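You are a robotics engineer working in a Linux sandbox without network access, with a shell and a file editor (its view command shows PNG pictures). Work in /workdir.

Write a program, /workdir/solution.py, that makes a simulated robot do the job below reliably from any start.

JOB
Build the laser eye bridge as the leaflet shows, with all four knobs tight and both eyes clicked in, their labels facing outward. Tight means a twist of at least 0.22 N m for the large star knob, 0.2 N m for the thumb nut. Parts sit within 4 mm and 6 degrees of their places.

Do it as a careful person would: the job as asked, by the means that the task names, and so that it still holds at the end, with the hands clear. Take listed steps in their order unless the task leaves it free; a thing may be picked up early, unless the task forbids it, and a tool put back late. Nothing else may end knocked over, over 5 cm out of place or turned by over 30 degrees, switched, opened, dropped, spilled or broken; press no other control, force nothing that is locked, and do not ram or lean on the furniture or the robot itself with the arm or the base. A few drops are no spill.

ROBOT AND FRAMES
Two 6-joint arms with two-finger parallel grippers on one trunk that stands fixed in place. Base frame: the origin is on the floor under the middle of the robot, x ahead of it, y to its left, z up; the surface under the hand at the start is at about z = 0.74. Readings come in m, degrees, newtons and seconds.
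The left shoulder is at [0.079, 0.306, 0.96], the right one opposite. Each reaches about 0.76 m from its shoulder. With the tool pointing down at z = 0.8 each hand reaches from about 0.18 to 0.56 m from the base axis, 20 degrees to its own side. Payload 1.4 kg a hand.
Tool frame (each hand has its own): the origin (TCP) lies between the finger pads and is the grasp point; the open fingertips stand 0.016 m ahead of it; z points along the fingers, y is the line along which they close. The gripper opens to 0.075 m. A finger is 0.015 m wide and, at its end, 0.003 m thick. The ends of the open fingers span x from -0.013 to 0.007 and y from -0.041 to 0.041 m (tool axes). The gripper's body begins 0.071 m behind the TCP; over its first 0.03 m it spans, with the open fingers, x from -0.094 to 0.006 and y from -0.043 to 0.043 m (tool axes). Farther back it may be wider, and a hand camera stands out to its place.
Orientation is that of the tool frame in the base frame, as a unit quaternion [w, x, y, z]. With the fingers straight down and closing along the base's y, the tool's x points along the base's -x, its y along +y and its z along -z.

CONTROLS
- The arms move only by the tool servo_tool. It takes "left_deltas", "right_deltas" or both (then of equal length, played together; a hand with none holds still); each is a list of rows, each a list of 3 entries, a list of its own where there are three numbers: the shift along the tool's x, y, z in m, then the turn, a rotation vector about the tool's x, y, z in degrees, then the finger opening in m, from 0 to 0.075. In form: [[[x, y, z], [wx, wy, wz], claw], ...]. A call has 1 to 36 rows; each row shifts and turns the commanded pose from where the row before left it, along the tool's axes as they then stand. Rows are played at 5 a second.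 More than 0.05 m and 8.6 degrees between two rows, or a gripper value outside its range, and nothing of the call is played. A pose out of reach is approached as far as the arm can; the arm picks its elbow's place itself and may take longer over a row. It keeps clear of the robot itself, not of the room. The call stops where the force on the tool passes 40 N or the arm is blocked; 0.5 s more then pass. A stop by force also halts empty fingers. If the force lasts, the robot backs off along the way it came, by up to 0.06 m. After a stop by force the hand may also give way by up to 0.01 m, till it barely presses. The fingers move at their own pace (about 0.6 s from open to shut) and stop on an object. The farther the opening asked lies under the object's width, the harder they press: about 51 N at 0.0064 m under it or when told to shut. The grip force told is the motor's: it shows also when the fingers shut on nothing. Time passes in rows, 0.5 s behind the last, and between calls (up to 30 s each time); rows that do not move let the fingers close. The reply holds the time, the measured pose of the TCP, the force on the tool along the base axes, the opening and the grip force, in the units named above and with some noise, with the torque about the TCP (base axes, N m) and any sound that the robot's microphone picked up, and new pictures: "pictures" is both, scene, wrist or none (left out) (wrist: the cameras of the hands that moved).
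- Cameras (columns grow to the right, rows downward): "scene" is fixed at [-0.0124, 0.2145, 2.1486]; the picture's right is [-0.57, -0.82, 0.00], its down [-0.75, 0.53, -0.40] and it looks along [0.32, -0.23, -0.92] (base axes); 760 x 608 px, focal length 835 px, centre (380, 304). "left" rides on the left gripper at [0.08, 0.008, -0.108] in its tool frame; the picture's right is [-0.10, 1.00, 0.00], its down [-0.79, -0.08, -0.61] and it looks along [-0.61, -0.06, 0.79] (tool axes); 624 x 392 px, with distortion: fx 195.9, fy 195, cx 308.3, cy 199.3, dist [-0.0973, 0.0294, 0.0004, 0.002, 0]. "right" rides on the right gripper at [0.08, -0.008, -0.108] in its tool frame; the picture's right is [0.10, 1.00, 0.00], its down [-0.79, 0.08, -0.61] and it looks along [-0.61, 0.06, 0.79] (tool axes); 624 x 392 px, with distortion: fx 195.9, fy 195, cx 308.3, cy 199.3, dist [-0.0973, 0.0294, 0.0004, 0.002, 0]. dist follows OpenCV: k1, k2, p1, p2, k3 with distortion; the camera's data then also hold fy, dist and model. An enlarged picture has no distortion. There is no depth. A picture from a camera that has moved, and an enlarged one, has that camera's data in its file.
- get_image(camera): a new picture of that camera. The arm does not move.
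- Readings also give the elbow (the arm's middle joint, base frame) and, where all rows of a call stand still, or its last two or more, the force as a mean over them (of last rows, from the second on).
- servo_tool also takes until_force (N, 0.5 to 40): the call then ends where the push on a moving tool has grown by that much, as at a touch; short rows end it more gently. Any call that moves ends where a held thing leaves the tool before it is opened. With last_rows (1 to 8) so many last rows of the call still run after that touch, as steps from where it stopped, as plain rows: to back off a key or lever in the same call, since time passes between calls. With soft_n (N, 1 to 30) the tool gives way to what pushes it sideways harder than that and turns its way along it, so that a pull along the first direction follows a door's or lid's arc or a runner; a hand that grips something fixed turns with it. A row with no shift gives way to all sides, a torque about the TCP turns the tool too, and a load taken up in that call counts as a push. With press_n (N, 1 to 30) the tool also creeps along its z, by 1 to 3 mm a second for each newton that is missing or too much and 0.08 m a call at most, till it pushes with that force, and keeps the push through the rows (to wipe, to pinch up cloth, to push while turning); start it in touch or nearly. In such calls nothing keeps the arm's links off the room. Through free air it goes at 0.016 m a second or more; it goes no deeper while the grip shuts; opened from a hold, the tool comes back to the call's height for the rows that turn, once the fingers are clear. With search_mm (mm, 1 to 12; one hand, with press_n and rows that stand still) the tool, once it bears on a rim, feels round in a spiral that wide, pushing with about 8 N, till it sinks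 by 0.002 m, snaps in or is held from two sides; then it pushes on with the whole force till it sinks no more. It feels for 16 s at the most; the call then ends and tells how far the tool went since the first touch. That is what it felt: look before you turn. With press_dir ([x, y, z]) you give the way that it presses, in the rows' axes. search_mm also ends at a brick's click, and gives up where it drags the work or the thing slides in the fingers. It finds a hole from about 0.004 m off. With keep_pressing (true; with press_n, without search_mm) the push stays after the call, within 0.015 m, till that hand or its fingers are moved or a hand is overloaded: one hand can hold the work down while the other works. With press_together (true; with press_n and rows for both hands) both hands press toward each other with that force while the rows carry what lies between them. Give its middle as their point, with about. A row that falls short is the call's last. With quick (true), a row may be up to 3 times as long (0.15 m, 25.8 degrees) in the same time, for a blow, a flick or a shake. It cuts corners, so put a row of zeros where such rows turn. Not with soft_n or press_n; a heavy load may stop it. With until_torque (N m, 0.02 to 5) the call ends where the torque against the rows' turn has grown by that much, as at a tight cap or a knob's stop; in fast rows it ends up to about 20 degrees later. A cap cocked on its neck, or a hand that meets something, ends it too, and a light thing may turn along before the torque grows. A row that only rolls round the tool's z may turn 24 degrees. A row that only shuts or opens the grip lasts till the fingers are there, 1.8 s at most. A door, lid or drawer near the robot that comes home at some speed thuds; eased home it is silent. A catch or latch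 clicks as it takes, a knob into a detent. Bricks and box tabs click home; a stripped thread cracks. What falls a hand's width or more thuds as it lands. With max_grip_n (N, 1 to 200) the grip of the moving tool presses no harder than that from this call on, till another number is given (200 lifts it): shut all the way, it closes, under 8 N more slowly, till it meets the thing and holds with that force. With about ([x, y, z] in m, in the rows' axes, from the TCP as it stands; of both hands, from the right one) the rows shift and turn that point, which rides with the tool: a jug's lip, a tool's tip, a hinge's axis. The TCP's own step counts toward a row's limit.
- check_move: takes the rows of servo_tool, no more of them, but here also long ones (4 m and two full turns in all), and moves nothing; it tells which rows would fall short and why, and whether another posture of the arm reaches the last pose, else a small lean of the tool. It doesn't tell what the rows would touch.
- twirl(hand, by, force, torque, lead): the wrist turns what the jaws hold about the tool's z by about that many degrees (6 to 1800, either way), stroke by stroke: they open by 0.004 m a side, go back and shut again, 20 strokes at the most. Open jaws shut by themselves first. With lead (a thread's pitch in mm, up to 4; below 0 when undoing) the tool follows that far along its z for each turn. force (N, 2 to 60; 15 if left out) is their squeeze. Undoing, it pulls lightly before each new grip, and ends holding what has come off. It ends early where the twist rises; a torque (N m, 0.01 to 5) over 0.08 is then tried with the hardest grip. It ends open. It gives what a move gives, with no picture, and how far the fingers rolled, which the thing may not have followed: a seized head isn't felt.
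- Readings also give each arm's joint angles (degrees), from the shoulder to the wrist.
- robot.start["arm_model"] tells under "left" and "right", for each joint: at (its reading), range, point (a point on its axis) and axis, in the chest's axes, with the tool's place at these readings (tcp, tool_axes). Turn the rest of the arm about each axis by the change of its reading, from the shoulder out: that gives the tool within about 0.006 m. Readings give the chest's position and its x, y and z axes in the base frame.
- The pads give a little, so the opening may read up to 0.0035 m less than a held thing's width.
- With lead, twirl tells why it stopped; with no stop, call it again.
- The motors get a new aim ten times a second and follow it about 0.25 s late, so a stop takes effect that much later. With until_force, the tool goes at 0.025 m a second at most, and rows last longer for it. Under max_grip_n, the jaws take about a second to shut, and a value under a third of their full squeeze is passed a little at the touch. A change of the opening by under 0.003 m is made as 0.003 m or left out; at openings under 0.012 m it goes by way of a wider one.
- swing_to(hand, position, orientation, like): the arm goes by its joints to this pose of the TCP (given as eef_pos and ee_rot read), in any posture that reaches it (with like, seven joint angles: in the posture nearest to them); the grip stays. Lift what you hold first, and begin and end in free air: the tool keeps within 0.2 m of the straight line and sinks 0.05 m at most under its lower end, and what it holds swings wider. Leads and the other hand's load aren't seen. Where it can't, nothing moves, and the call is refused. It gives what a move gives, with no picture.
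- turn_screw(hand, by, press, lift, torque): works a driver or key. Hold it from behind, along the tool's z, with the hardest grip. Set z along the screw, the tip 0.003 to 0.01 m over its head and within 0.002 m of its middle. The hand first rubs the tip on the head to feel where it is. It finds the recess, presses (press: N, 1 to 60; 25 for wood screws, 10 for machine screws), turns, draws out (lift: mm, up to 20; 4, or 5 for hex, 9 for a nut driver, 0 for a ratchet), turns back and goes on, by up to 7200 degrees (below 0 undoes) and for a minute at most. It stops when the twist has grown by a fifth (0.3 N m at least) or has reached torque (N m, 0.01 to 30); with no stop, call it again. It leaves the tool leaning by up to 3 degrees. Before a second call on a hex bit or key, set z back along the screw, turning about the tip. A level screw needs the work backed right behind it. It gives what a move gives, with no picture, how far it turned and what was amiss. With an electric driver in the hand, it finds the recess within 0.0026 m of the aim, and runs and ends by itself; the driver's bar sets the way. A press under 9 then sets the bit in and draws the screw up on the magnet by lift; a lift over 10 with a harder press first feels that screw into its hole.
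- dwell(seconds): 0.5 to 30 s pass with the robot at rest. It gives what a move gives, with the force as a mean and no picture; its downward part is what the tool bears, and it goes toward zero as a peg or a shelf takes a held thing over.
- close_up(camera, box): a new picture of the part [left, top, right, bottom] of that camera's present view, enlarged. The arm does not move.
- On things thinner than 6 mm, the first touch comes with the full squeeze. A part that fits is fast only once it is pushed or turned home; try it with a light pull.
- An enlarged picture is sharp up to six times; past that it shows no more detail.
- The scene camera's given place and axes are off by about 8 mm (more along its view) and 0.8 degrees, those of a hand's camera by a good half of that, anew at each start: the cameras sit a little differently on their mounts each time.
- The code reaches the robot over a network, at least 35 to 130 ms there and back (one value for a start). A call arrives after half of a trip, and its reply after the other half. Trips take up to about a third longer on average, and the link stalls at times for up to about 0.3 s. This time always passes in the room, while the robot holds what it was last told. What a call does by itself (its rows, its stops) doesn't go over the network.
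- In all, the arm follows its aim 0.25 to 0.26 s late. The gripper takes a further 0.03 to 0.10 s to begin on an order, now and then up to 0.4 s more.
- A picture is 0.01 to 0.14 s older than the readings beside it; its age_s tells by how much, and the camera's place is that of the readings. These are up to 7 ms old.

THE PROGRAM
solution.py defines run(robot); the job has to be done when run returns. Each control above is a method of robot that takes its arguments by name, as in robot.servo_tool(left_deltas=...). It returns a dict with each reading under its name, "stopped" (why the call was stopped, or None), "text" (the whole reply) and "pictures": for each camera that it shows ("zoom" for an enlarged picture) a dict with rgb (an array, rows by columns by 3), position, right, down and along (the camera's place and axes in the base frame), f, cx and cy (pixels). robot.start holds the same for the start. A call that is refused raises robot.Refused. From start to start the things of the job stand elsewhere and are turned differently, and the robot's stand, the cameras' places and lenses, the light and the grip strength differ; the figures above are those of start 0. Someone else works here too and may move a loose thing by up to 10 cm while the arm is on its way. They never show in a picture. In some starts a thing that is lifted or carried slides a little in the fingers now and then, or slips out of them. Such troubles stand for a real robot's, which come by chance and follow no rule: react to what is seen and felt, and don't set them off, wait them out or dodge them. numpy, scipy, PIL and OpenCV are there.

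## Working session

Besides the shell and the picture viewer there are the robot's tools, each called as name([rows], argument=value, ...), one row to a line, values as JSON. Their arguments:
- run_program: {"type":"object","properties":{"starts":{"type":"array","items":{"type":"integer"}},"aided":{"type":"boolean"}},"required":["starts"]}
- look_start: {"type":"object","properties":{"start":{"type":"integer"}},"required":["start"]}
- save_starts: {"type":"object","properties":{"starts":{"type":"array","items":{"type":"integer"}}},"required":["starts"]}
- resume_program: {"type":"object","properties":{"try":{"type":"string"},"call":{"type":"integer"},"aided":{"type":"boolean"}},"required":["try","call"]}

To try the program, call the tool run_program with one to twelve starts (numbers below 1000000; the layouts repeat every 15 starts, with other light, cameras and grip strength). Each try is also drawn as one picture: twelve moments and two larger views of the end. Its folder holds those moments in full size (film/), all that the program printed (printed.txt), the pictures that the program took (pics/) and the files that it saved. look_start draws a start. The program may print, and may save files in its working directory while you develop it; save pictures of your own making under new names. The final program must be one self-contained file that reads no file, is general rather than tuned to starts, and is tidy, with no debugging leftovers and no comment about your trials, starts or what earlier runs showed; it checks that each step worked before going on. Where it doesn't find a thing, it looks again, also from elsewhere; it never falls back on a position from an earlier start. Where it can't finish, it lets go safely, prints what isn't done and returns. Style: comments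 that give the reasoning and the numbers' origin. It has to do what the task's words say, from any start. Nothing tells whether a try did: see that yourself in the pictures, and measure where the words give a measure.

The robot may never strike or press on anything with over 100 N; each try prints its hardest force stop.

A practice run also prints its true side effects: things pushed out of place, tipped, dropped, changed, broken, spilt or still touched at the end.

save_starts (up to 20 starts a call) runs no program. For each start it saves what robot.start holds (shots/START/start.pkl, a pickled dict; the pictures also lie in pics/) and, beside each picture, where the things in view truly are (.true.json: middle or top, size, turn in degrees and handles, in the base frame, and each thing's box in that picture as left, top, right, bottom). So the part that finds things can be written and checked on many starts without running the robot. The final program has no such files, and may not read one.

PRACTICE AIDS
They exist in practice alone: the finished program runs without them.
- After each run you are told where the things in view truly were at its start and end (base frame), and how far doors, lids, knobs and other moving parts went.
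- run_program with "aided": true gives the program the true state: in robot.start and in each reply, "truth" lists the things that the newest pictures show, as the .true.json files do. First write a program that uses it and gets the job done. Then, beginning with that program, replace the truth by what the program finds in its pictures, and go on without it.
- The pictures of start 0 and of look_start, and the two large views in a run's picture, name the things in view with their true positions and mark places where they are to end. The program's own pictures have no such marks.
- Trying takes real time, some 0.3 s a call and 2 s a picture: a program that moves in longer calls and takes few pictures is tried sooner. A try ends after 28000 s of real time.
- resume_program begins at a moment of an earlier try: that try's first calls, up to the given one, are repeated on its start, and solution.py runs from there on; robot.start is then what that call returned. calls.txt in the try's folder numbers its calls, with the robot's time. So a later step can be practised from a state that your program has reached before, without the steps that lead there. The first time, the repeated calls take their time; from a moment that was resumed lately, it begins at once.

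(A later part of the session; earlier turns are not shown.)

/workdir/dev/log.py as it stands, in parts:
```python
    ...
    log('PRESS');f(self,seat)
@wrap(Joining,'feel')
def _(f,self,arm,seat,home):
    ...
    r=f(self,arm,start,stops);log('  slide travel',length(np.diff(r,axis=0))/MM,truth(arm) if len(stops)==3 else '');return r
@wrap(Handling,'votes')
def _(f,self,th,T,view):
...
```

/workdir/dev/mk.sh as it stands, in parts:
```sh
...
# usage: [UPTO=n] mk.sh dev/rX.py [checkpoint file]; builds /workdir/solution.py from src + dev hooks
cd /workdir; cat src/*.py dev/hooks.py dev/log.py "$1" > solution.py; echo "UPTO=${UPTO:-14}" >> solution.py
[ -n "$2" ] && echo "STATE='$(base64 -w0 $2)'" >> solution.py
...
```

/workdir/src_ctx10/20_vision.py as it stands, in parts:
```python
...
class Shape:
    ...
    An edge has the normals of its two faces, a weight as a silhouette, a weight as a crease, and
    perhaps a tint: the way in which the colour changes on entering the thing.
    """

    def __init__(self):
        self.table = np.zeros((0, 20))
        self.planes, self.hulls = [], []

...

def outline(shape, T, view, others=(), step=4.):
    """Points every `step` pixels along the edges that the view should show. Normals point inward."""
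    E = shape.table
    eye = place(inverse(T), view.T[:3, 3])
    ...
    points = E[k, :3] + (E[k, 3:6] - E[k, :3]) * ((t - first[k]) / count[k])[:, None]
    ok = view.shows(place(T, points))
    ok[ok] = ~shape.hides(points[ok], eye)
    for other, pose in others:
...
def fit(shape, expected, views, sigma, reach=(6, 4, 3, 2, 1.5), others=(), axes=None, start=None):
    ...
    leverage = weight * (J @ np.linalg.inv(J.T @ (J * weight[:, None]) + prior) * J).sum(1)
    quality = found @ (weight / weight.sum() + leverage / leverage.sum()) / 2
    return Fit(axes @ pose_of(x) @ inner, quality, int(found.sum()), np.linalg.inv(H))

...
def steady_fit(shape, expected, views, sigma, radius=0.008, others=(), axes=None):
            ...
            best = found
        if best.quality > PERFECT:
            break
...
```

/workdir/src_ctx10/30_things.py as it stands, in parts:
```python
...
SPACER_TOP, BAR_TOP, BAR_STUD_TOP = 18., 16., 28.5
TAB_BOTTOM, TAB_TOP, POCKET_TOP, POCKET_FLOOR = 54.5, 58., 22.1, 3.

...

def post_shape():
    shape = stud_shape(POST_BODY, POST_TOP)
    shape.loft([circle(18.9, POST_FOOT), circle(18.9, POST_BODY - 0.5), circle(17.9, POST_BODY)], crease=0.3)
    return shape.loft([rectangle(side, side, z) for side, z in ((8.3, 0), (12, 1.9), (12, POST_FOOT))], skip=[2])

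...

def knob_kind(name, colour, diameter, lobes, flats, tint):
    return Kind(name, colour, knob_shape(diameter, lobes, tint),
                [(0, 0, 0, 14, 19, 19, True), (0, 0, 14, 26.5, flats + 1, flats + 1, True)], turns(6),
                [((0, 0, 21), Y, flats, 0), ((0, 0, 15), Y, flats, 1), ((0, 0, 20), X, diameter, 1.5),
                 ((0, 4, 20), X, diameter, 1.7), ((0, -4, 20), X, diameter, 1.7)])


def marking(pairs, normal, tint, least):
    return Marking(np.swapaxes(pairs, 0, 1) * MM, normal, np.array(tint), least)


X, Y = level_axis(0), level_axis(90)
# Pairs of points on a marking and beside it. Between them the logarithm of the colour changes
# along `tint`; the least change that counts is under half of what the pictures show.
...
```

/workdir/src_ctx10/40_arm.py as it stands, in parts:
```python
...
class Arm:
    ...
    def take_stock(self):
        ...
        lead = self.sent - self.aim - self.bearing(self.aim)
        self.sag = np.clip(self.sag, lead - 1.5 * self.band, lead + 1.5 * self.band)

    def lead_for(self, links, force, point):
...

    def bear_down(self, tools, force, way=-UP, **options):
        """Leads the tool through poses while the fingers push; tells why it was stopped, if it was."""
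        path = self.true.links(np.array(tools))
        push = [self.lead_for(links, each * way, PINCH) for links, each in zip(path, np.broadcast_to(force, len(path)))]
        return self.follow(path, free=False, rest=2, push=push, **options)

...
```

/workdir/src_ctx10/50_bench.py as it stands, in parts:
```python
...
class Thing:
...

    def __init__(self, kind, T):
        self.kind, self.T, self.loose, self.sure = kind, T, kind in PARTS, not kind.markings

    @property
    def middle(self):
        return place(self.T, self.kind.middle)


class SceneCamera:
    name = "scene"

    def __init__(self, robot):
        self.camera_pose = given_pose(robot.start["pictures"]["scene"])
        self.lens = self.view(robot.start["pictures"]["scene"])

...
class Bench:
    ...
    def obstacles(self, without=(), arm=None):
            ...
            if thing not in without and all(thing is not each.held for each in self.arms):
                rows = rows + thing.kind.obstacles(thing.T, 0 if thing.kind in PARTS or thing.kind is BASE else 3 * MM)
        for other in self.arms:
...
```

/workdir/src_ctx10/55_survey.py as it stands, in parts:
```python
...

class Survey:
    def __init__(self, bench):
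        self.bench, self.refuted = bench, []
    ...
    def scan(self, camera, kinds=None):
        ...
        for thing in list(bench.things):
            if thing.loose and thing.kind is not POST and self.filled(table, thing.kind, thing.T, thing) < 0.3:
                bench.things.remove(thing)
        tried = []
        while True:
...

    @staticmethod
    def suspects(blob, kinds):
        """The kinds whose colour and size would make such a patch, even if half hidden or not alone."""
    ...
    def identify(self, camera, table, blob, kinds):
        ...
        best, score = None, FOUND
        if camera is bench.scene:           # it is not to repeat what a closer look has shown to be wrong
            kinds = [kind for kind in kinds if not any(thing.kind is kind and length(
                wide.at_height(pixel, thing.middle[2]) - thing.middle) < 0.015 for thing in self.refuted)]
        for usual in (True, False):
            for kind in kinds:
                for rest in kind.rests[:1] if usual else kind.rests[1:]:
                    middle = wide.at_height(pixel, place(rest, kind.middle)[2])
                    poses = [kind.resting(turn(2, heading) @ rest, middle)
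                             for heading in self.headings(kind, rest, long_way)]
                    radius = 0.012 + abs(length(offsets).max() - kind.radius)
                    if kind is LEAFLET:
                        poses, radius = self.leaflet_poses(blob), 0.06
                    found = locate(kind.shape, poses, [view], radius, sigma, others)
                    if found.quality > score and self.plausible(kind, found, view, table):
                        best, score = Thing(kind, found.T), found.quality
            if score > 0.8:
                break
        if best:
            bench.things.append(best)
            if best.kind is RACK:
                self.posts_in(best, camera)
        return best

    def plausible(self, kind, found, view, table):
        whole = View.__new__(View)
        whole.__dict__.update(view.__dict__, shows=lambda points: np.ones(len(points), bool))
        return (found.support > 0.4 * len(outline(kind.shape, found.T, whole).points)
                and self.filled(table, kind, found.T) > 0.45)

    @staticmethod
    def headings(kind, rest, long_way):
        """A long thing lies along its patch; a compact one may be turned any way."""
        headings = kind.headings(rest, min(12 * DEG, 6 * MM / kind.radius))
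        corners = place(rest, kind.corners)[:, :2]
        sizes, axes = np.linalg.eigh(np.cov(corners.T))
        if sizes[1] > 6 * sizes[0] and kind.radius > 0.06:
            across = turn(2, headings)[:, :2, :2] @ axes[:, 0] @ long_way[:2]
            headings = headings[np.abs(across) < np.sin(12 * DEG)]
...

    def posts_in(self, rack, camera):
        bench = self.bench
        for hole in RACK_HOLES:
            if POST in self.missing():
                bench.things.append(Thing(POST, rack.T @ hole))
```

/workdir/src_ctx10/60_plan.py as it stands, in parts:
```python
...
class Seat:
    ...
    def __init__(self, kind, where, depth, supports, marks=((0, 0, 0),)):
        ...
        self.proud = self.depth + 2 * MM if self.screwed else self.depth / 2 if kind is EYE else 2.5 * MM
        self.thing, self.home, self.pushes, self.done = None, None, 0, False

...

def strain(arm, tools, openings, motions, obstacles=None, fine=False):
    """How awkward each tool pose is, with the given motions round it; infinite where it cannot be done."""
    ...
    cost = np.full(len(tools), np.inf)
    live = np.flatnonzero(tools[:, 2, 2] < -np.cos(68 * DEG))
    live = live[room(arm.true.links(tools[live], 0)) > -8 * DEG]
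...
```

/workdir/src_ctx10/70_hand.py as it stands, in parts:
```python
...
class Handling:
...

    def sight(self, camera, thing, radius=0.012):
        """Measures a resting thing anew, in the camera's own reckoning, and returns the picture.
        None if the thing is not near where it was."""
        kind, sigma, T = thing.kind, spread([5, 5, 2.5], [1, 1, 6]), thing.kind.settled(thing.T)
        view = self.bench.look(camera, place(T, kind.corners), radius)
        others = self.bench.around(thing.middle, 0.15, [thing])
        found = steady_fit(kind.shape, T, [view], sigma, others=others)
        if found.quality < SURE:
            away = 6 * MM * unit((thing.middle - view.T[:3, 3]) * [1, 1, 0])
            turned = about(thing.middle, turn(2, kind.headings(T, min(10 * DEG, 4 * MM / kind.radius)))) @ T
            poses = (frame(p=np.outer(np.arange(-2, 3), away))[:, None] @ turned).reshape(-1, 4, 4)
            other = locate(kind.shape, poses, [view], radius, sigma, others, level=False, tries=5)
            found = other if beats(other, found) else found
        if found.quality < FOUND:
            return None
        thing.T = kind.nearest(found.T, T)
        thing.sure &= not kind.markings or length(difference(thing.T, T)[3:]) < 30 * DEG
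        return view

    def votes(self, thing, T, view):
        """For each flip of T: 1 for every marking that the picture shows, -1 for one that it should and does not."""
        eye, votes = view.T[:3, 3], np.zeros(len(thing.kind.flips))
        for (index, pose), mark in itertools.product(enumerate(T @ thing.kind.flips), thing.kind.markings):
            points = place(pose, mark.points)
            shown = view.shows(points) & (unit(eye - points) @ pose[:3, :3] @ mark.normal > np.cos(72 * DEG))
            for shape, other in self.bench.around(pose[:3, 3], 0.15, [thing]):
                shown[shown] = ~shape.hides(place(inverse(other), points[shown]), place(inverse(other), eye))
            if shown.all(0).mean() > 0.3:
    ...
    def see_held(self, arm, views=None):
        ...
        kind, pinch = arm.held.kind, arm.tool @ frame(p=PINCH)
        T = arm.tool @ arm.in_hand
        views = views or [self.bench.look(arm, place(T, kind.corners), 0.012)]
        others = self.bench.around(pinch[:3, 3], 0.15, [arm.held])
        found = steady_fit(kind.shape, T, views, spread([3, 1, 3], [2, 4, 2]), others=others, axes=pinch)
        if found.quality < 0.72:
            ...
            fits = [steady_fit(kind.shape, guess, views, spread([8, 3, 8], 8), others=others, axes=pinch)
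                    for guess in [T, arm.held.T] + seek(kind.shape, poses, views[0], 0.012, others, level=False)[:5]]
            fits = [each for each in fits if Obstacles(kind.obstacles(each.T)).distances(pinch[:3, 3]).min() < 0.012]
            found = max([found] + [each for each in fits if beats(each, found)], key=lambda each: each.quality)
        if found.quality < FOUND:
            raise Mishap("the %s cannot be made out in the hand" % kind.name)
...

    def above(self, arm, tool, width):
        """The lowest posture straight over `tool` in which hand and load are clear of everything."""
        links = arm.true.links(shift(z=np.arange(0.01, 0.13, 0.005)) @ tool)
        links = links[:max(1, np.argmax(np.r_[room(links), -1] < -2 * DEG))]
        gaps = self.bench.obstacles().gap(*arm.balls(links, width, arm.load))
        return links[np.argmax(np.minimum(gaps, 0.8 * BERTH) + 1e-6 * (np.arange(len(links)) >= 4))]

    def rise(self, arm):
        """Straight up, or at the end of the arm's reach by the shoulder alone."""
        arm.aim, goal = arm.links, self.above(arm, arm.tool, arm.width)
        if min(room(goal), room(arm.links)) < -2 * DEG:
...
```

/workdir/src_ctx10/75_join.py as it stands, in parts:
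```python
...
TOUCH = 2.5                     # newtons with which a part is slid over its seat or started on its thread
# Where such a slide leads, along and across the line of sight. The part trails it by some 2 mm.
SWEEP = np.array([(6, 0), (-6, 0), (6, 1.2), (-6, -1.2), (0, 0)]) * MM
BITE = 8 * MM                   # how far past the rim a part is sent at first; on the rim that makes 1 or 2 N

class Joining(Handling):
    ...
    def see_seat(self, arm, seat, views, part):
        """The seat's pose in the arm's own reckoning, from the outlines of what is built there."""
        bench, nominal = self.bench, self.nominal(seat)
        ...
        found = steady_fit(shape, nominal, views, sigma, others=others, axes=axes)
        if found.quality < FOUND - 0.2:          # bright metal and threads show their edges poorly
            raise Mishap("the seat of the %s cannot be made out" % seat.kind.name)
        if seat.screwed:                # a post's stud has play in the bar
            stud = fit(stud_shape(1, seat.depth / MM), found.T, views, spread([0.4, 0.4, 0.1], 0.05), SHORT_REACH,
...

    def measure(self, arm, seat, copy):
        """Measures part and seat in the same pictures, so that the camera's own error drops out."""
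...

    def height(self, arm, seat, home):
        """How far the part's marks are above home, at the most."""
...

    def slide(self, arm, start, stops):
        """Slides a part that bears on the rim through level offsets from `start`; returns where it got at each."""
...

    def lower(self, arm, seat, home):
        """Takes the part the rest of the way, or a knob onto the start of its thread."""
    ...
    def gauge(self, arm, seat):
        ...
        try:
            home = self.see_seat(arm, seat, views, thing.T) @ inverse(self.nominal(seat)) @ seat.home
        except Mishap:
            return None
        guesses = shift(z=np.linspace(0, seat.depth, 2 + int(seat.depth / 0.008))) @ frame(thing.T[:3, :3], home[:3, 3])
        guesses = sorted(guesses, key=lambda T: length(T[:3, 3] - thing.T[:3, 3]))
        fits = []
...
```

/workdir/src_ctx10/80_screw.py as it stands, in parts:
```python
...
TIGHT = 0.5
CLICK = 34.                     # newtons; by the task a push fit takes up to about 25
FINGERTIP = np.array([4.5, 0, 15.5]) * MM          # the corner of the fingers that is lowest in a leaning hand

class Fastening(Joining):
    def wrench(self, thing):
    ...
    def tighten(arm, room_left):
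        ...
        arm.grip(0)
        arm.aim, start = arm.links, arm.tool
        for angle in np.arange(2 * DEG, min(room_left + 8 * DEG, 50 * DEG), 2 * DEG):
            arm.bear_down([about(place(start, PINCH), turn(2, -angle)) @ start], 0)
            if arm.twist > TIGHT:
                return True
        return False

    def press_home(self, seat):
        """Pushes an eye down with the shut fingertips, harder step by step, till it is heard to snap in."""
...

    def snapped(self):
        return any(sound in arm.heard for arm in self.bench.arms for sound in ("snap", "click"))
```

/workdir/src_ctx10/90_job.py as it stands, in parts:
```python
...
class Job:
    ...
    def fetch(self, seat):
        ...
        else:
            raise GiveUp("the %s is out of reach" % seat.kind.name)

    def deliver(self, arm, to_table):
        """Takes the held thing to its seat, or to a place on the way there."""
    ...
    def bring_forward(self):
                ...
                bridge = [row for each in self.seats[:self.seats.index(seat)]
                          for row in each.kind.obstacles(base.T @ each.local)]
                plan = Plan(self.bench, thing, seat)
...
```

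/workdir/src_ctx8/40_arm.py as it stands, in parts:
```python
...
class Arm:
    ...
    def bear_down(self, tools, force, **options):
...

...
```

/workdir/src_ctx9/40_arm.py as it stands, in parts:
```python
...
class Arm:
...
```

```bash
cd /workdir; grep -E "hanger" runs/035_start49/log.txt | sed -E 's/^\[[0-9]+ //; s/ +/ /g' | cut -c1-150 | sed -n 2,8p; grep -E "STOPPED|SOUND" runs/035_start49/log.txt | cut -c1-120; dev/seg.sh 035_start49 2 793 812 70 | tr '\n' ';'; dev/seg.sh 035_start40 3 160 216 110 | grep -E "fit post|picked|grip|SIGHT" | sed 's/fit post//' | head -40;  python dev/at.py 035_40:166 035_40:184 035_40:198 035_40:216 2>&1 | tail -1
```

```text
c77 719s] hanger [ 426.96 -321.74 758.92] (430.7 -339.1 739.0 | -167.8 0.1 0.2)
c77 719s] hanger [ 408.53 -146. 759.55] (425.7 -141.5 739.6 | -75.2 -0.1 -0.0)
c812 2324s] scan left -hanger [ 409. -146. 760.]
c1673 5008s] scan right -hanger [ 427. -322. 759.]
c1747 5166s] scan scene +hanger [ 427. -322. 759.] up[-0. 0. 1.]
[924 c555 1588s] SOUND heard: thud
[1270 c707 2047s] STOPPED servo_tool stopped in row 10 (right hand): the torque grew by the amount asked; the commanded 
 c793 go left [-39. 18. 80. 56. 1. -2.] err [0.4 0.15 0.07 0.18 0.45 0; c795 scan left; c796 go left [52. 5. 97. 69. 1. 7.] err [-0.66 0.36 -0.88 0.19 -0.53 ; c797 go right [55. 8. 91. 71. -1. 0.] err [-0.11 0.02 0.05 0.26 -0.04; c798 scan right; c799 go right [-52. 5. 97. 69. -1. -7.] err [-0.2 0.01 -0.13 0.2 -0. ; c800 go left [-54. 5. 93. 70. 1. -2.] err [ 0.94 0.07 0.89 -0.17 0.43; c802 scan left; c803 go left [52. 5. 97. 69. 1. 7.] err [-0.91 -0.07 -0.34 -0.32 -0.5; c804 go right [40. 20. 76. 58. -1. 1.] err [ 0.07 -0.06 0.25 -0.04 0.; c805 scan right; c806 go right [-52. 5. 97. 69. -1. -7.] err [-0.11 0.11 -0.02 0.18 -0; c807 go left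 [-24. -3. 102. 64. 1. -1.] err [ 0.68 0.54 -0.66 0.36 0.; c812 scan left -hanger [ 409. -146. 760.]; c162  q 0.90 n 122 [-2.87 -0.07 -0.56 | 0.09 0.18 0.98] pic 62
 c163 grip 0.0 -> 18.1 60.0 moved [-0.35 0.40 -0.00 | 0.32 0.08 0.17]
 c165  q 0.59 n 80 [-0.55 0.47 -0.05 | 0.22 0.73 -0.06] pic 63
 c166  q 0.68 n 162 [-1.69 -0.57 0.09 | -1.51 2.36 -4.77] pic 64
 c166  q 0.49 n 131 [0.84 2.90 0.13 | 2.00 -1.12 -0.32] pic 66
 c166  q 0.55 n 89 [3.20 1.07 1.21 | -0.20 -0.26 0.67] pic 68
 c166  q 0.66 n 110 [4.10 4.01 -4.03 | -1.29 2.33 0.14] pic 70
 c166  q 0.62 n 97 [-3.75 -3.37 4.26 | -3.36 3.91 0.84] pic 72
 c166  q 0.68 n 146 [-8.35 -11.21 -4.66 | -5.31 4.38 -0.74] pic 74
 c166  q 0.65 n 152 [-3.08 -5.97 -2.26 | -2.54 1.43 -0.00] pic 76
 c168 grip 21.6 -> 21.1 0.1 moved [1.84 0.78 1.00 | 0.23 -0.50 0.12]
 c170 grip 30.1 -> 30.3 0.1 moved [-1.20 -0.13 -0.65 | -0.06 0.34 -0.02]
 c175 grip 37.0 -> 37.4 0.1 moved [-0.13 0.05 -0.69 | 0.02 -0.02 0.01]
 c176  q 0.83 n 157 [0.22 -0.23 -0.42 | 0.10 -0.10 -0.65] pic 78
 c178  q 0.81 n 115 [0.08 -0.26 -0.13 | 0.01 0.22 -0.03] pic 79
 c180  q 0.88 n 121 [0.75 0.46 -1.11 | 0.11 0.03 0.44] pic 80
 c181 grip 0.0 -> 18.1 59.9 moved [0.01 0.31 0.23 | 0.07 -0.00 0.08]
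 c183  q 0.75 n 101 [0.23 -0.49 -0.24 | -0.68 0.77 0.05] pic 81
 c183 picked True moved [1.37 -0.28 -0.55 | 0.03 -0.16 6.08] in hand pinch [ 0.24 0.95 89.62]
 c185  q 0.63 n 91 [-0.74 0.06 -0.20 | 0.52 0.36 -0.27] pic 82
 c186  q 0.71 n 171 [-1.01 0.50 -0.34 | 0.93 0.95 -5.19] pic 83
 c186  q 0.28 n 26 [-1.06 1.11 0.73 | 0.88 1.00 -0.62] pic 85
 c186  q 0.73 n 171 [-22.56 9.80 -3.48 | 5.62 12.55 -2.84] pic 87
 c186  q 0.57 n 175 [-2.41 -0.07 -4.09 | -0.57 0.23 1.82] pic 89
 c186  q 0.72 n 170 [-5.95 3.51 0.62 | 1.51 2.39 -3.30] pic 91
 c186  q 0.70 n 168 [-14.24 6.64 -1.11 | 3.52 7.37 -2.97] pic 93
 c186  q 0.71 n 171 [-1.01 0.50 -0.34 | 0.93 0.95 -5.19] pic 95
 c189  q 0.66 n 96 [-2.59 0.82 0.19 | 0.85 2.09 -0.22] pic 97
 c190  q 0.73 n 171 [-3.20 0.97 0.07 | 1.61 4.54 -2.94] pic 98
 c190  q 0.31 n 38 [2.86 0.70 -0.37 | -1.37 -2.89 1.77] pic 100
 c190  q 0.50 n 88 [-1.96 0.65 2.21 | 0.54 2.78 0.95] pic 102
 c190  q 0.73 n 171 [-3.20 0.97 0.07 | 1.61 4.54 -2.94] pic 104
 c190  q 0.50 n 100 [5.32 -3.03 3.23 | -0.52 -0.26 0.54] pic 106
 c190  q 0.70 n 166 [-13.66 4.57 0.07 | 3.48 9.82 -3.92] pic 108
 c190  q 0.58 n 175 [-5.90 1.33 4.60 | 0.70 3.21 1.65] pic 110
 c193  q 0.69 n 96 [0.08 -0.16 0.03 | -0.02 -0.46 0.08] pic 112
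 c194  q 0.67 n 171 [-1.25 0.30 0.10 | 0.68 1.67 -0.22] pic 113
 c194  q 0.31 n 35 [1.56 4.41 6.17 | 0.76 -1.60 0.86] pic 115
 c194  q 0.65 n 167 [-8.01 1.93 -0.77 | 1.12 4.24 0.72] pic 117
 c194  q 0.67 n 164 [-16.59 4.22 -0.81 | 1.75 7.18 0.31] pic 119
IndexError: list index out of range
```

```bash
cd /workdir; python dev/at.py 035_40:165 035_40:166:0:0 035_40:166:5:0 035_40:186:0 035_40:198 035_40:216 2>&1 | tail -2; cat > dev/t36.py <<'E'
exec(open('/workdir/dev/C.py').read())
j=load('035_start49',729);b=j.bench;a=b.arms[1];h=[t for t in b.all_of(HANGER) if t.middle[1]>-.2][0];O=Obstacles(HANGER.obstacles(h.T))
b.arms[0].q=b.arms[0].aim=b.arms[0].home
G=[[-52,5,97,69,-1,-7],[33,25,123,48,-5,-13],[-11,26,125,64,-5,84],[25,-1,101,66,0,1]]
for g in G:
    g=np.array(g)*DEG;a.width=OPEN;P=a.paced(b.route(a,g,OPEN));c,r=a.balls(P,OPEN);print(((O.distances(c).min(-1)-r).min(-1)/MM).round()[::1]);a.q=a.aim=g
E
python dev/t36.py
```

```text
035_40:198 fit post q 0.58 n 245 [-0.19 0.04 -0.34 | 0.23 0.84 0.30] pic 129
035_40:216 fit post q 0.57 n 237 [-1.08 0.43 -0.01 | 0.62 1.63 -0.77] pic 192
[121. 134. 145. 164. 190. 222. 256. 291. 327. 363. 397. 409. 413.]
[396. 361. 326. 290. 255. 220. 183. 147. 115.  96.  92.  69.  65.  67.  68.]
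[ 69.  73.  80.  87.  90.  85.  81.  79.  79.  83.  89.  98. 109. 120. 127. 131. 134. 138. 145. 153. 156. 157.]
[153. 148. 144. 141. 139. 138. 139. 137. 137. 139. 143. 150. 157. 166. 175. 185. 196. 206. 209. 210.]
```

View /workdir/v.png

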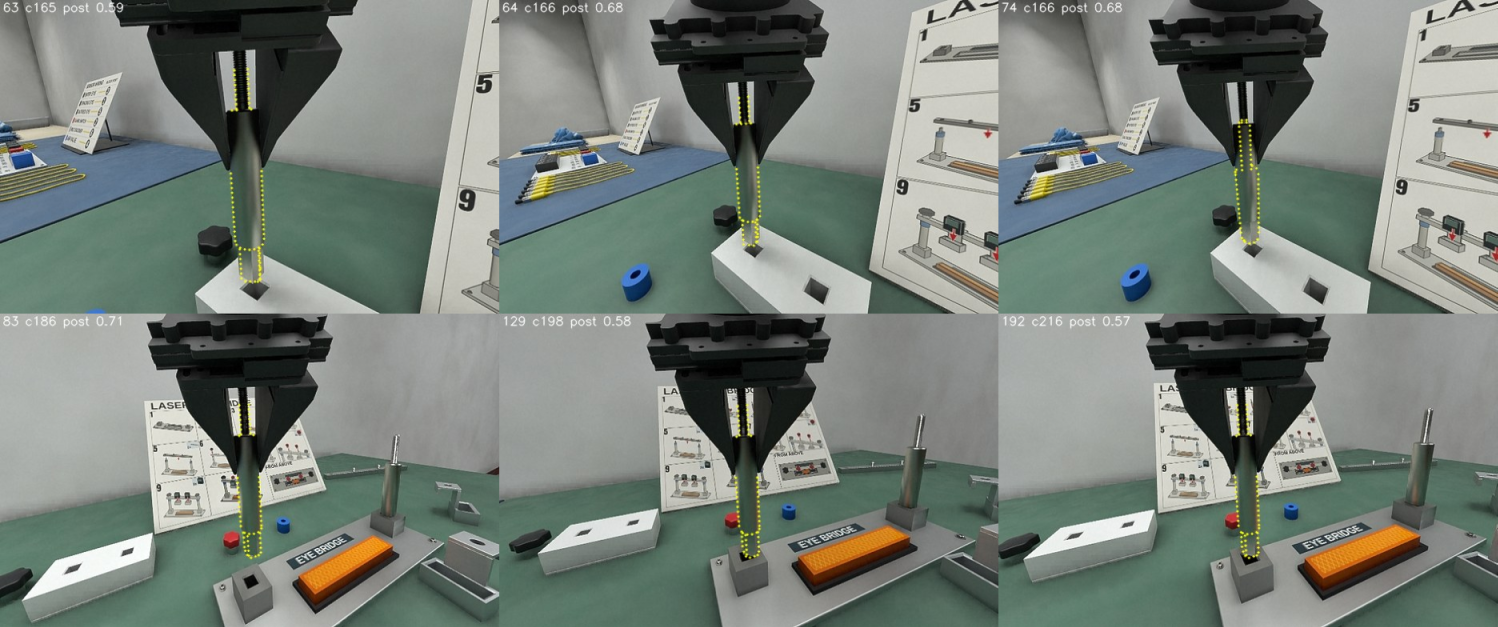

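```bash
cd /workdir; cat > /tmp/e1.py <<'E'
exec(open('/workdir/dev/ed.py').read())
# ---- vision
sub('20','''    perhaps a tint: the way in which the colour changes on entering the thing.
    """

    def __init__(self):
        self.table = np.zeros((0, 20))
''','''    perhaps a tint: the way in which the colour changes on entering the thing. `contrast` is the
    share of its outline that can be expected to show.
    """

    def __init__(self, contrast=1.):
        self.table, self.contrast = np.zeros((0, 20)), contrast
''')
sub('20','''    quality = found @ (weight / weight.sum() + leverage / leverage.sum()) / 2
''','''    quality = found @ (weight / weight.sum() + leverage / leverage.sum()) / 2 / shape.contrast
''')
sub('20','if best.quality > PERFECT:','if best.quality * shape.contrast > PERFECT:')
sub('20','''def outline(shape, T, view, others=(), step=4.):
    """Points every `step` pixels along the edges that the view should show. Normals point inward."""
''','''def outline(shape, T, view, others=(), step=4., whole=False):
    """Points every `step` pixels along the edges that the view should show. Normals point inward.
    With `whole`, those outside the picture or under its mask count too."""
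''')
sub('20','    ok = view.shows(place(T, points))\n','    ok = view.shows(place(T, points)) | whole\n')
# ---- things
sub('30','POCKET_FLOOR = 54.5, 58., 22.1, 3.','POCKET_FLOOR = 54.5, 58., 22.1, 4.')
sub('30','''def post_shape():
    shape = stud_shape(POST_BODY, POST_TOP)
''','''def post_shape():
    """Polished, it mirrors the table, and parts of its outline melt into it."""
    shape = Shape(contrast=0.8).add(stud_shape(POST_BODY, POST_TOP), np.eye(4))
''')
between('30','def knob_kind(','def marking(','''def knob_kind(name, colour, diameter, lobes, flats, tint):
    kind = Kind(name, colour, knob_shape(diameter, lobes, tint),
                [(0, 0, 0, 14, 19, 19, True), (0, 0, 14, 26.5, flats + 1, flats + 1, True)], turns(6),
                [((0, 0, 21), Y, flats, 0), ((0, 0, 15), Y, flats, 1), ((0, 0, 20), X, diameter, 1.5),
                 ((0, 4, 20), X, diameter, 1.7), ((0, -4, 20), X, diameter, 1.7)])
    # Tipped over, it lies on its collar and on one lobe or two; it can also stand on its rim or its head.
    leans = [(np.arctan2(14, (across - 19) / 2), roll) for across, roll in ((diameter, 0), (flats, 30))]
    kind.rests[1:] = [kind.resting(turn(1, lean) @ turn(2, roll * DEG), (0, 0))
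                      for lean, roll in leans + [(np.pi / 2, 30), (np.pi, 0)]]
    return kind


''')
# ---- arm
sub('40','''        self.sag = np.clip(self.sag, lead - 1.5 * self.band, lead + 1.5 * self.band)
''','''        self.sag = np.clip(np.clip(self.sag, lead - 1.5 * self.band, lead + 1.5 * self.band), -MOST_SAG, MOST_SAG)
''')
sub('40','''TEAMS = ''','''MOST_SAG = np.array([1, 2, 2, 2.5, 2.5, 1.5]) * DEG                     # a greater lag means that the hand is held up
TEAMS = ''')
sub('40','def bear_down(self, tools, force, way=-UP, **options):','def bear_down(self, tools, force, **options):')
sub('40','''        push = [self.lead_for(links, each * way, PINCH) for links, each in zip(path, np.broadcast_to(force, len(path)))]
''','''        push = [self.lead_for(links, -force * UP, PINCH) for links in path]
''')
# ---- bench
sub('50','''        return place(self.T, self.kind.middle)

''','''        return place(self.T, self.kind.middle)

    def obstacles(self):
        rows = self.kind.obstacles(self.T, 0 if self.kind in PARTS or self.kind is BASE else 3 * MM)
        if self.kind is BAR and not self.loose:         # a curtain under it: a hand there could not rise
            rows.append((self.T @ shift(z=-0.07), SOCKET_X * MM, 2 * MM, 0.07, 0, 0))
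        return rows

''')
sub('50','''    def __init__(self, kind, T):
        self.kind, self.T, self.loose, self.sure = kind, T, kind in PARTS, not kind.markings
''','''    def __init__(self, kind, T, built=False):
        self.kind, self.T, self.loose, self.sure = kind, T, kind in PARTS and not built, not kind.markings
''')
sub('50','rows = rows + thing.kind.obstacles(thing.T, 0 if thing.kind in PARTS or thing.kind is BASE else 3 * MM)','rows = rows + thing.obstacles()')
sub('90','for row in each.kind.obstacles(base.T @ each.local)]','for row in Thing(each.kind, base.T @ each.local, built=True).obstacles()]')
# ---- plan
sub('60','''def strain(arm, tools, openings, motions, obstacles=None, fine=False):''','''def strain(arm, tools, openings, motions, obstacles=None, fine=False, most_lean=68 * DEG):''')
sub('60','tools[:, 2, 2] < -np.cos(68 * DEG)','tools[:, 2, 2] < -np.cos(most_lean)')
sub('60','self.thing, self.home, self.pushes, self.done','self.thing, self.home, self.pinches, self.done')
# ---- hand
between('70','    def sight(','    def votes(','''    def sight(self, camera, thing, radius=0.012):
        """Measures a resting thing anew, in the camera's own reckoning, and returns the picture.
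        None if the thing is not near where it was."""
        kind, sigma, T = thing.kind, spread([5, 5, 2.5], [1, 1, 6]), thing.kind.settled(thing.T)
        view = self.bench.look(camera, place(T, kind.corners), radius)
        others = self.bench.around(thing.middle, 0.15, [thing])
        if len(outline(kind.shape, T, view, others).points) < 0.25 * len(outline(kind.shape, T, view, whole=True).points):
            return view                 # mostly hidden from here, so the picture tells nothing new
        headings = kind.headings(T, min(10 * DEG, 4 * MM / kind.radius))
        if kind is POST and T[2, 2] > 0.9:          # its square foot is out of sight
            headings, sigma[5] = np.zeros(1), 0.1 * DEG
        found = steady_fit(kind.shape, T, [view], sigma, others=others)
        if found.quality < SURE:
            away = 6 * MM * unit((thing.middle - view.T[:3, 3]) * [1, 1, 0])
            turned = about(thing.middle, turn(2, headings)) @ T
            poses = (frame(p=np.outer(np.arange(-2, 3), away))[:, None] @ turned).reshape(-1, 4, 4)
            other = locate(kind.shape, poses, [view], radius, sigma, others, level=False, tries=5)
            found = other if beats(other, found) else found
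        if found.quality < FOUND:
            found = propped(kind, found, view, others)
        if found.quality < FOUND:
            return None
        thing.T = kind.nearest(found.T, T)
        thing.sure &= not kind.markings or length(difference(thing.T, T)[3:]) < 30 * DEG
        return view

''')
sub('70','''                    for guess in [T, arm.held.T] + seek(kind.shape, poses, views[0], 0.012, others, level=False)[:5]]
            fits = [each for each in fits if Obstacles(kind.obstacles(each.T)).distances(pinch[:3, 3]).min() < 0.012]
''','''                    for guess in [T, arm.held.T] + seek(kind.shape, poses, views[0], 0.012, others, level=False)[:5]]
            fits = [each for each in fits if Obstacles(kind.obstacles(each.T)).distances(pinch[:3, 3]).min() < 0.012]
            found = steady_fit(kind.shape, T, views, sigma, others=others, axes=pinch)
''')
sub('70','''        T = arm.tool @ arm.in_hand
        views = views or''','''        T, sigma = arm.tool @ arm.in_hand, spread([3, 1, 3], [2, 4, 2])
        views = views or''')
sub('70','found = steady_fit(kind.shape, T, views, spread([3, 1, 3], [2, 4, 2]), others=others, axes=pinch)','found = steady_fit(kind.shape, T, views, sigma, others=others, axes=pinch)')
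between('70','    def above(','    def rise(','''    def above(self, arm, tool, width):
        """The lowest posture straight over `tool` in which hand and load are clear of everything,
        short of the end of the arm's reach and of anything overhead."""
        links = arm.true.links(shift(z=np.arange(0, 0.13, 0.005)) @ tool)
        gaps = self.bench.obstacles().gap(*arm.balls(links, width, arm.load))
        barred = (room(links) < -2 * DEG) | (gaps < np.minimum(np.maximum.accumulate(gaps), 0) - 2.5 * MM)
        worth = np.minimum(gaps, 0.8 * BERTH) + 1e-6 * np.minimum(np.arange(len(links)), 6)     # 3 cm, if all else is equal
        return links[2 + np.argmax(worth[2:max(3, np.argmax(np.r_[barred, True]))])]

''')
# ---- join
sub('75','''# Where such a slide leads, along and across the line of sight. The part trails it by some 2 mm.
SWEEP = np.array([(6, 0), (-6, 0), (6, 1.2), (-6, -1.2), (0, 0)]) * MM
''','''# Where such a slide leads, along and across the line of sight. The part trails it by some 4 mm.
SWEEP = np.array([(6, 0), (-6.5, 0), (6, 1.5), (-6.5, -1.5), (-1, 5.5), (-1, -5.5), (0, 0)]) * MM
''')
between('75','    def measure(','    def height(','''    def measure(self, arm, seat, copy, known=None):
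        """Measures part and seat in the same pictures, so that the camera's own error drops out.
        `known` is the seat's pose as seen a moment ago; it serves if the seat is hidden now."""
        views, thing = self.views_of(arm, seat, arm.tool @ arm.in_hand), arm.held
        self.check_hold(arm, views, 2)
        if self.votes(thing, arm.tool @ arm.in_hand, views[0])[0] < 0:
            thing.sure = False
            raise Mishap("the %s is the wrong way round" % thing.kind.name)
        seen = self.see_seat(arm, seat, views, arm.tool @ arm.in_hand)
        if seen is None and known is None:
            raise Mishap("the seat of the %s cannot be made out" % seat.kind.name)
        return known if seen is None else seen @ copy

    def line_up(self, arm, seat, copy):
        """Brings the part to hover where a turn of the shoulder alone takes it onto its seat; returns the seat's pose."""
        mark, home = frame(p=seat.marks.mean(0)), None
        for _ in range(5):
            home = self.measure(arm, seat, copy, home)
            point = arm.in_hand @ mark
            touch = arm.true.links(shift(z=seat.depth) @ home @ shift(y=-MM * seat.guided) @ inverse(arm.in_hand))
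            goal = arm.true.tool(touch - HOVER * arm.dip(point)) @ point
            error = difference(goal, arm.tool @ point)
            if np.abs(error / seat.tolerance).max() < 1.2 or self.entered(arm, seat, home):
                break
            if length(error[:3]) > 4 * MM or length(error[3:]) > 2 * DEG:
                arm.line(goal @ inverse(point), 0.2)
            arm.settle(goal, seat.tolerance, point)
        return home

''')
between('75','    def slide(','    def lower(','''    def entered(self, arm, seat, home):
        """A knob gets no farther than the start of its thread; on the stud's tip it stands 1 to 2 mm higher."""
        off = length((place(arm.tool @ arm.in_hand, seat.marks) - place(home, seat.marks))[:, :2]).max()
        needed = -0.6 * MM if seat.screwed else min(3 * MM, seat.depth / 3)
        return seat.depth - self.height(arm, seat, home) > needed and off < 4 * MM

    @staticmethod
    def feel(arm, seat, home):
        """Slides a part about that bears on the rim, mostly along the line of sight, in which a picture tells
        least. A guided part can only be off along the bar."""
        sight = home[:3, 0] if seat.guided else unit((home[:3, 3] - arm.camera_pose[:3, 3]) * [1, 1, 0])
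        across, lean = (np.zeros(3), 2 * MM * home[:3, 1]) if seat.guided else (np.cross(UP, sight), 0)
        arm.aim, start, stops = arm.links, arm.tool, SWEEP @ [sight, across] + lean
        for a, b in zip([np.zeros(3), *stops], stops):
            arm.bear_down(frame(p=np.linspace(a, b, 2 + int(length(b - a) / (2 * MM)))[1:]) @ start, TOUCH)

    @staticmethod
    def comes_away(arm):
        """Lifts a part off its seat. If it has caught there, this pulls with 3 N, too little to lift the bridge."""
        arm.aim, start = arm.links, arm.tool
        arm.line(shift(z=0.014) @ start, 0.15, free=False, rest=2)
        return arm.tool[2, 3] - start[2, 3] > 5 * MM

    def offer(self, arm, seat, copy):
        """One try at getting the part past the rim; returns the seat's pose if it has worked."""
        home = self.line_up(arm, seat, copy)
        if seat.guided:
            arm.line(frame(p=3 * MM * home[:3, 1]) @ arm.tool, 0.15, free=False)
        way = max(self.height(arm, seat, home) - seat.depth + BITE, 0) * arm.dip(arm.in_hand)
        arm.nudge(way, np.linspace(0, 1, 7)[1:], free=False, rest=2)
        for search in (True,) if seat.screwed else (False, True):
            if search:
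                self.feel(arm, seat, home)
            home = self.measure(arm, seat, copy, home)
            if self.entered(arm, seat, home):
                return home
        return None

    def enter(self, arm, seat, T):
        """Gets the part past the rim of its seat; returns the seat's pose."""
        copy, arrival = inverse(self.nominal(seat)) @ T, seat.motions(self.bench.all_of(BASE)[0].T)[1] @ T
        self.carry(arm, arrival)
        arm.line(arrival @ inverse(arm.in_hand))
        for _ in range(4):
            try:
                home = self.offer(arm, seat, copy)
            except Mishap:
                if seat.screwed and arm.width > 3 * MM and not self.comes_away(arm):
                    return T
                raise
            if home is not None:
                return home
            if not self.comes_away(arm) and seat.screwed:
                return T
        raise Mishap("the %s does not go into its seat" % seat.kind.name)

''')
sub('75','''        """The seat's pose in the arm's own reckoning, from the outlines of what is built there."""''','''        """The seat's pose in the arm's own reckoning, from the outlines of what is built there, or None."""''')
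sub('75','''edges poorly
            raise Mishap("the seat of the %s cannot be made out" % seat.kind.name)
''','''edges poorly
            return None
''')
sub('75','''        try:
            home = self.see_seat(arm, seat, views, thing.T) @ inverse(self.nominal(seat)) @ seat.home
        except Mishap:
            return None
''','''        seen = self.see_seat(arm, seat, views, thing.T)
        if seen is None:
            return None
        home = seen @ inverse(self.nominal(seat)) @ seat.home
''')
# ---- screw
between('80','CLICK = 34.','class Fastening','''# Where the upper pad meets an eye, in the eye's frame; the fingertip then stays 6 mm short of the hanger's web.
EYE_TOP = np.array([0, -6, 50]) * MM
STACK = (51 + POCKET_FLOOR) * MM            # from there to the hanger's underside, while the eye sits on its catch


''')
sub('80','''        arm.aim, start = arm.links, arm.tool
        for angle in np.arange(2 * DEG, min(room_left + 8 * DEG, 50 * DEG), 2 * DEG):
            arm.bear_down([about(place(start, PINCH), turn(2, -angle)) @ start], 0)
            if arm.twist > TIGHT:
                return True
        return False
''','''        arm.aim, start, twists = arm.links, arm.tool, []
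        for angle in np.arange(2 * DEG, min(room_left + 8 * DEG, 50 * DEG), 2 * DEG):
            arm.bear_down([about(place(start, PINCH), turn(2, -angle)) @ start], 0)
            twists.append(arm.twist)
            if arm.twist > TIGHT:
                return True
        # A weak grip slips before that; four readings over 0.4 N m prove as much.
        return sum(twist > 0.8 * TIGHT for twist in twists) >= 4
''')
between('80','    def press_home(','    def snapped(','''    def clamp(self, thing):
        """The best arm to pinch an eye into its hanger, and its tool poses in the eye's frame: in front and round them."""
        poses = []
        for heading, tilt, side in itertools.product(range(40, 141, 5), range(78, 91, 2), (-1, 1)):
            hand = pointing(heading * DEG, tilt * DEG) @ turn(2, side * np.pi / 2)
            there = frame(p=EYE_TOP) @ hand @ shift(y=-side * STACK / 2) @ frame(p=-PINCH)
            poses.append([frame(p=-0.026 * level_axis(heading)) @ there, there])
        tools, options = thing.T @ np.array(poses), []
        for arm in self.bench.arms:
            costs = strain(arm, tools, OPEN, np.eye(4)[None], self.bench.obstacles(), most_lean=np.pi).max(1)
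            costs = costs - 25 * tools[:, 1, 2, 2]          # each degree off level takes 1 mm from the lower finger's hold
            options.append((costs.min(), arm, *poses[costs.argmin()]))
        cost, *best = min(options, key=lambda option: option[0])
        if np.isinf(cost):
            raise Mishap("no hand can press the %s home" % thing.kind.name)
        return best

    def press_home(self, seat):
        """Pinches an eye into its hanger, one finger over and one under them, till it is heard to snap in.

        The catch takes up to 25 N. To push so hard, the soft arm would have to be wound up by 10 cm
        and would leap if it slipped; the jaws give twice that force and put no load on the bridge.
        """
        thing = seat.thing
        if not self.snapped():
            arm, front, there = self.clamp(thing)
            self.bench.go(arm, arm.true.links(thing.T @ front), OPEN)
            arm.settle(thing.T @ front, spread(3, 1.5), rounds=2)
            home = self.see_seat(arm, seat, self.views_of(arm, seat, thing.T), thing.T)
            if home is None:
                raise Mishap("the seat of the %s cannot be made out" % thing.kind.name)
            goal = shift(z=-1.5 * MM) @ home @ there            # the upper finger is to touch first
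            try:
                arm.line(goal, 0.15)
                arm.settle(goal, spread([1.5, 3, 1.5], 2), rounds=4)
                arm.grip(STACK + 6 * MM)
                arm.grip(0)
                seat.pinches += abs(arm.width - STACK + 2 * MM) < 2.5 * MM
            finally:
                arm.grip(OPEN)
                arm.aim = arm.links
                arm.line(home @ front, 0.15, free=False)
            # A snap can go unheard; an eye that two full pinches have held all the way down is in.
            if not self.snapped() and seat.pinches < 2:
                raise Mishap("the %s has not clicked in" % thing.kind.name)
        seat.done = True

''')
# ---- survey
sub('55','''class Survey:
''','''def propped(kind, found, view, others):
    """A fit that lets the thing lean, as it does if it has fallen onto another. With so much freedom
    a wrong pose can look fair, so only a sure one counts."""
    free = steady_fit(kind.shape, found.T, [view], spread(8, 12), others=others, axes=frame(p=place(found.T, kind.middle)))
    lowest = place(free.T, kind.corners)[:, 2].min() - TABLE
    return free if free.quality > 0.75 and -5 * MM < lowest < 0.04 else found


class Survey:
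''')
sub('55','''            if thing.loose and thing.kind is not POST and self.filled(table, thing.kind, thing.T, thing) < 0.3:
                bench.things.remove(thing)
''','''            movable = thing.kind is RACK or thing.loose and thing.kind is not POST
            if movable and camera is bench.scene and self.filled(table, thing.kind, thing.T, thing) < 0.3:
                bench.things.remove(thing)
        for rack in bench.all_of(RACK):
            self.posts_in(rack, camera)
''')
between('55','        if camera is bench.scene:           # it is not','    @staticmethod\n    def headings','''        for usual in (True, False):
            for kind in kinds:
                for rest in kind.rests[:kind is not POST] if usual else kind.rests[1:]:
                    middle = wide.at_height(pixel, place(rest, kind.middle)[2])
                    poses = [kind.resting(turn(2, heading) @ rest, middle)
                             for heading in self.headings(kind, rest, long_way)]
                    radius = 0.012 + abs(length(offsets).max() - kind.radius)
                    if kind is LEAFLET:
                        poses, radius = self.leaflet_poses(blob), 0.06
                    found = locate(kind.shape, poses, [view], radius, sigma, others)
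                    if 0.2 < found.quality < FOUND and kind in PARTS and camera is not bench.scene:
                        found = propped(kind, found, view, others)
                    if found.quality > score and self.plausible(kind, found, view, table):
                        best, score = Thing(kind, found.T), found.quality
            if score > 0.8:
                break
        if best:
            bench.things.append(best)
            if best.kind is RACK:
                self.posts_in(best, camera if bench.all_of(POST) else None)
        return best

    def plausible(self, kind, found, view, table):
        """A find has to rest on a good part of the outline and to cover an odd patch of the table.
        The scene camera is not to repeat what a closer look has shown to be wrong."""
        middle = place(found.T, kind.middle)
        if view.camera == "scene" and any(thing.kind is kind and length(thing.middle - middle) < 0.015
                                          for thing in self.refuted):
            return False
        on_table = kind is LEAFLET or ((middle > GRID[0, 0]) & (middle < GRID[-1, -1]))[:2].all()
        return (on_table and found.support > 0.4 * len(outline(kind.shape, found.T, view, whole=True).points)
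                and self.filled(table, kind, found.T) > (0.25 if kind is POST else 0.45))

''')
between('55','    def posts_in(',None,'''    def posts_in(self, rack, camera):
        """A bright post makes no clear patch, so it is looked for in the rack's holes. Without a camera
        they are taken to be there; the hand that comes for one will see."""
        bench = self.bench
        for T in rack.T @ RACK_HOLES:
            if POST in self.missing() and all(length(post.T[:3, 3] - T[:3, 3]) > 0.02 for post in bench.all_of(POST)):
                if camera is None or steady_fit(POST.shape, T, [bench.look(camera, place(T, POST.corners), 0.02)],
                                                spread(3, 1), others=bench.around(T[:3, 3], 0.15)).quality > FOUND:
                    bench.things.append(Thing(POST, T))


''')
# ---- job
sub('90','''        else:
            raise GiveUp("the %s is out of reach" % seat.kind.name)
''','''        else:                           # unless a closer look finds it lying otherwise
            for thing in self.loose(seat.kind):
                self.bench.forget(thing)
            raise Mishap("the %s is out of reach" % seat.kind.name)
''')
between('dev/log.py',"@wrap(Joining,'feel')","@wrap(Handling,'votes')","""_feel=Joining.feel
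def _(arm,seat,home):
    T=arm.tool;_feel(arm,seat,home);log('  feel',ds(difference(arm.tool@arm.in_hand,T@arm.in_hand)))
Joining.feel=staticmethod(_)
_away=Joining.comes_away
def _(arm):
    T=arm.tool;r=_away(arm);log('  AWAY',r,ds(difference(arm.tool,T)));return r
Joining.comes_away=staticmethod(_)
""")
E
python /tmp/e1.py; cat dev/S.py | head -5 | cut -c1-200; cat > dev/t37.py <<'E'
exec(open('/workdir/dev/C.py').read())
for run,ck in (('38',1627),('41',1449),('43',1340),('45',1511),('46',1327)):
    j=load('035_start'+run,ck);b=j.bench
    for a in b.arms: a.q=a.aim=a.home;a.width=OPEN
    for s in j.seats[-2:]:
        try: a,f,t=j.hands.clamp(s.thing)
        except Mishap as e: print(run,e,s.thing.middle);continue
        L=a.true.links(s.thing.T@np.array([f,t]));t0=time.time();r=b.route(a,L[0],OPEN)
        print(run,(s.thing.middle/MM).round(),a.name,(L/DEG).round().tolist(),'dip %.0f hd %.0f'%(np.arcsin(-t[2,2])/DEG,np.arctan2(t[1,2],t[0,2])/DEG),(b.obstacles().gap(*a.balls(L,OPEN))/MM).round(1),len(r),'%.1fs'%(time.time()-t0))
E
python dev/t37.py
```

```text
import os;os.environ["OMP_NUM_THREADS"]=os.environ["OPENBLAS_NUM_THREADS"]="1"
import glob,sys,pickle,time,json
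for f in sorted(glob.glob('/workdir/src/*.py')): exec(compile(open(f).read(),f,'exec'))
sys.path.insert(0,'/workdir/dev')
from u import sheet
38 [478.  55. 868.] right [[62.0, 64.0, 96.0, -69.0, 66.0, -90.0], [59.0, 65.0, 92.0, -67.0, 63.0, -90.0]] dip -0 hd 85 [16.2  8.6] 4 1.0s
38 [478. 145. 868.] right [[63.0, 64.0, 96.0, -70.0, 42.0, -90.0], [60.0, 66.0, 90.0, -66.0, 40.0, -90.0]] dip -0 hd 110 [14.6  7.6] 4 1.0s
41 [482. -91. 868.] left [[-63.0, 64.0, 96.0, -68.0, -57.0, 86.0], [-60.0, 65.0, 91.0, -65.0, -55.0, 86.0]] dip -0 hd 85 [16.1  8.4] 4 1.1s
41 [481.  -1. 868.] right [[57.0, 62.0, 101.0, -70.0, 72.0, -86.0], [54.0, 63.0, 99.0, -68.0, 69.0, -86.0]] dip -0 hd 75 [15.4  8.2] 5 0.8s
43 [479. -49. 868.] left [[-63.0, 61.0, 101.0, -73.0, -69.0, 88.0], [-60.0, 62.0, 98.0, -71.0, -66.0, 89.0]] dip -0 hd 95 [16.2  8.6] 4 1.2s
43 [479.  41. 868.] right [[61.0, 62.0, 99.0, -69.0, 66.0, -95.0], [59.0, 64.0, 95.0, -67.0, 63.0, -95.0]] dip -0 hd 85 [16.2  8.6] 4 1.2s
45 [ 485. -141.  868.] left [[-65.0, 64.0, 93.0, -70.0, -50.0, 89.0], [-63.0, 67.0, 87.0, -67.0, -48.0, 89.0]] dip -0 hd 75 [15.1  7.8] 4 1.3s
45 [484. -51. 868.] left [[-63.0, 63.0, 98.0, -72.0, -68.0, 88.0], [-60.0, 64.0, 94.0, -70.0, -65.0, 89.0]] dip -0 hd 95 [16.2  8.6] 4 1.4s
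46 [470. -55. 868.] left [[-62.0, 62.0, 99.0, -70.0, -67.0, 91.0], [-59.0, 64.0, 95.0, -68.0, -64.0, 91.0]] dip -0 hd 95 [16.2  8.6] 4 1.0s
46 [471.  35. 868.] right [[62.0, 63.0, 96.0, -70.0, 71.0, -87.0], [59.0, 64.0, 93.0, -68.0, 68.0, -87.0]] dip -0 hd 80 [15.9  8.4] 4 1.2s
```

```bash
cd /workdir; cat > dev/r15.py <<'E'
def run(robot):
    try:
        job=begin(robot);Dev.v=2;b=job.bench;base=b.all_of(BASE)[0]
        for s in job.seats[1:]:
            s.thing=Thing(s.kind,base.T@s.local,True);b.things.append(s.thing)
        for s in job.seats[-2:]:
            arm,f,t=job.hands.clamp(s.thing)
            b.go(arm,arm.true.links(s.thing.T@f),OPEN);arm.settle(s.thing.T@f,spread(3,1.5),rounds=2)
            for k in range(2):
                v=b.look(arm);r=steady_fit(BASE.shape,base.T,[v],spread(10,2),radius=.025,axes=frame(p=s.thing.middle));m=frame(p=place(inverse(base.T),s.thing.middle))
                sys.stdout.write('%s %.2f %s\n'%(arm.name,r.quality,ds(difference(r.T@m,base.T@m))))
                if not k: arm.line(s.thing.T@t,.15);arm.settle(s.thing.T@t,spread([1.5,3,1.5],2),rounds=4)
            arm.line(s.thing.T@f,.15)
        job.stand_clear()
    except Exception: oops()
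E
dev/mk.sh dev/r15.py
```

```text
(no output)
```

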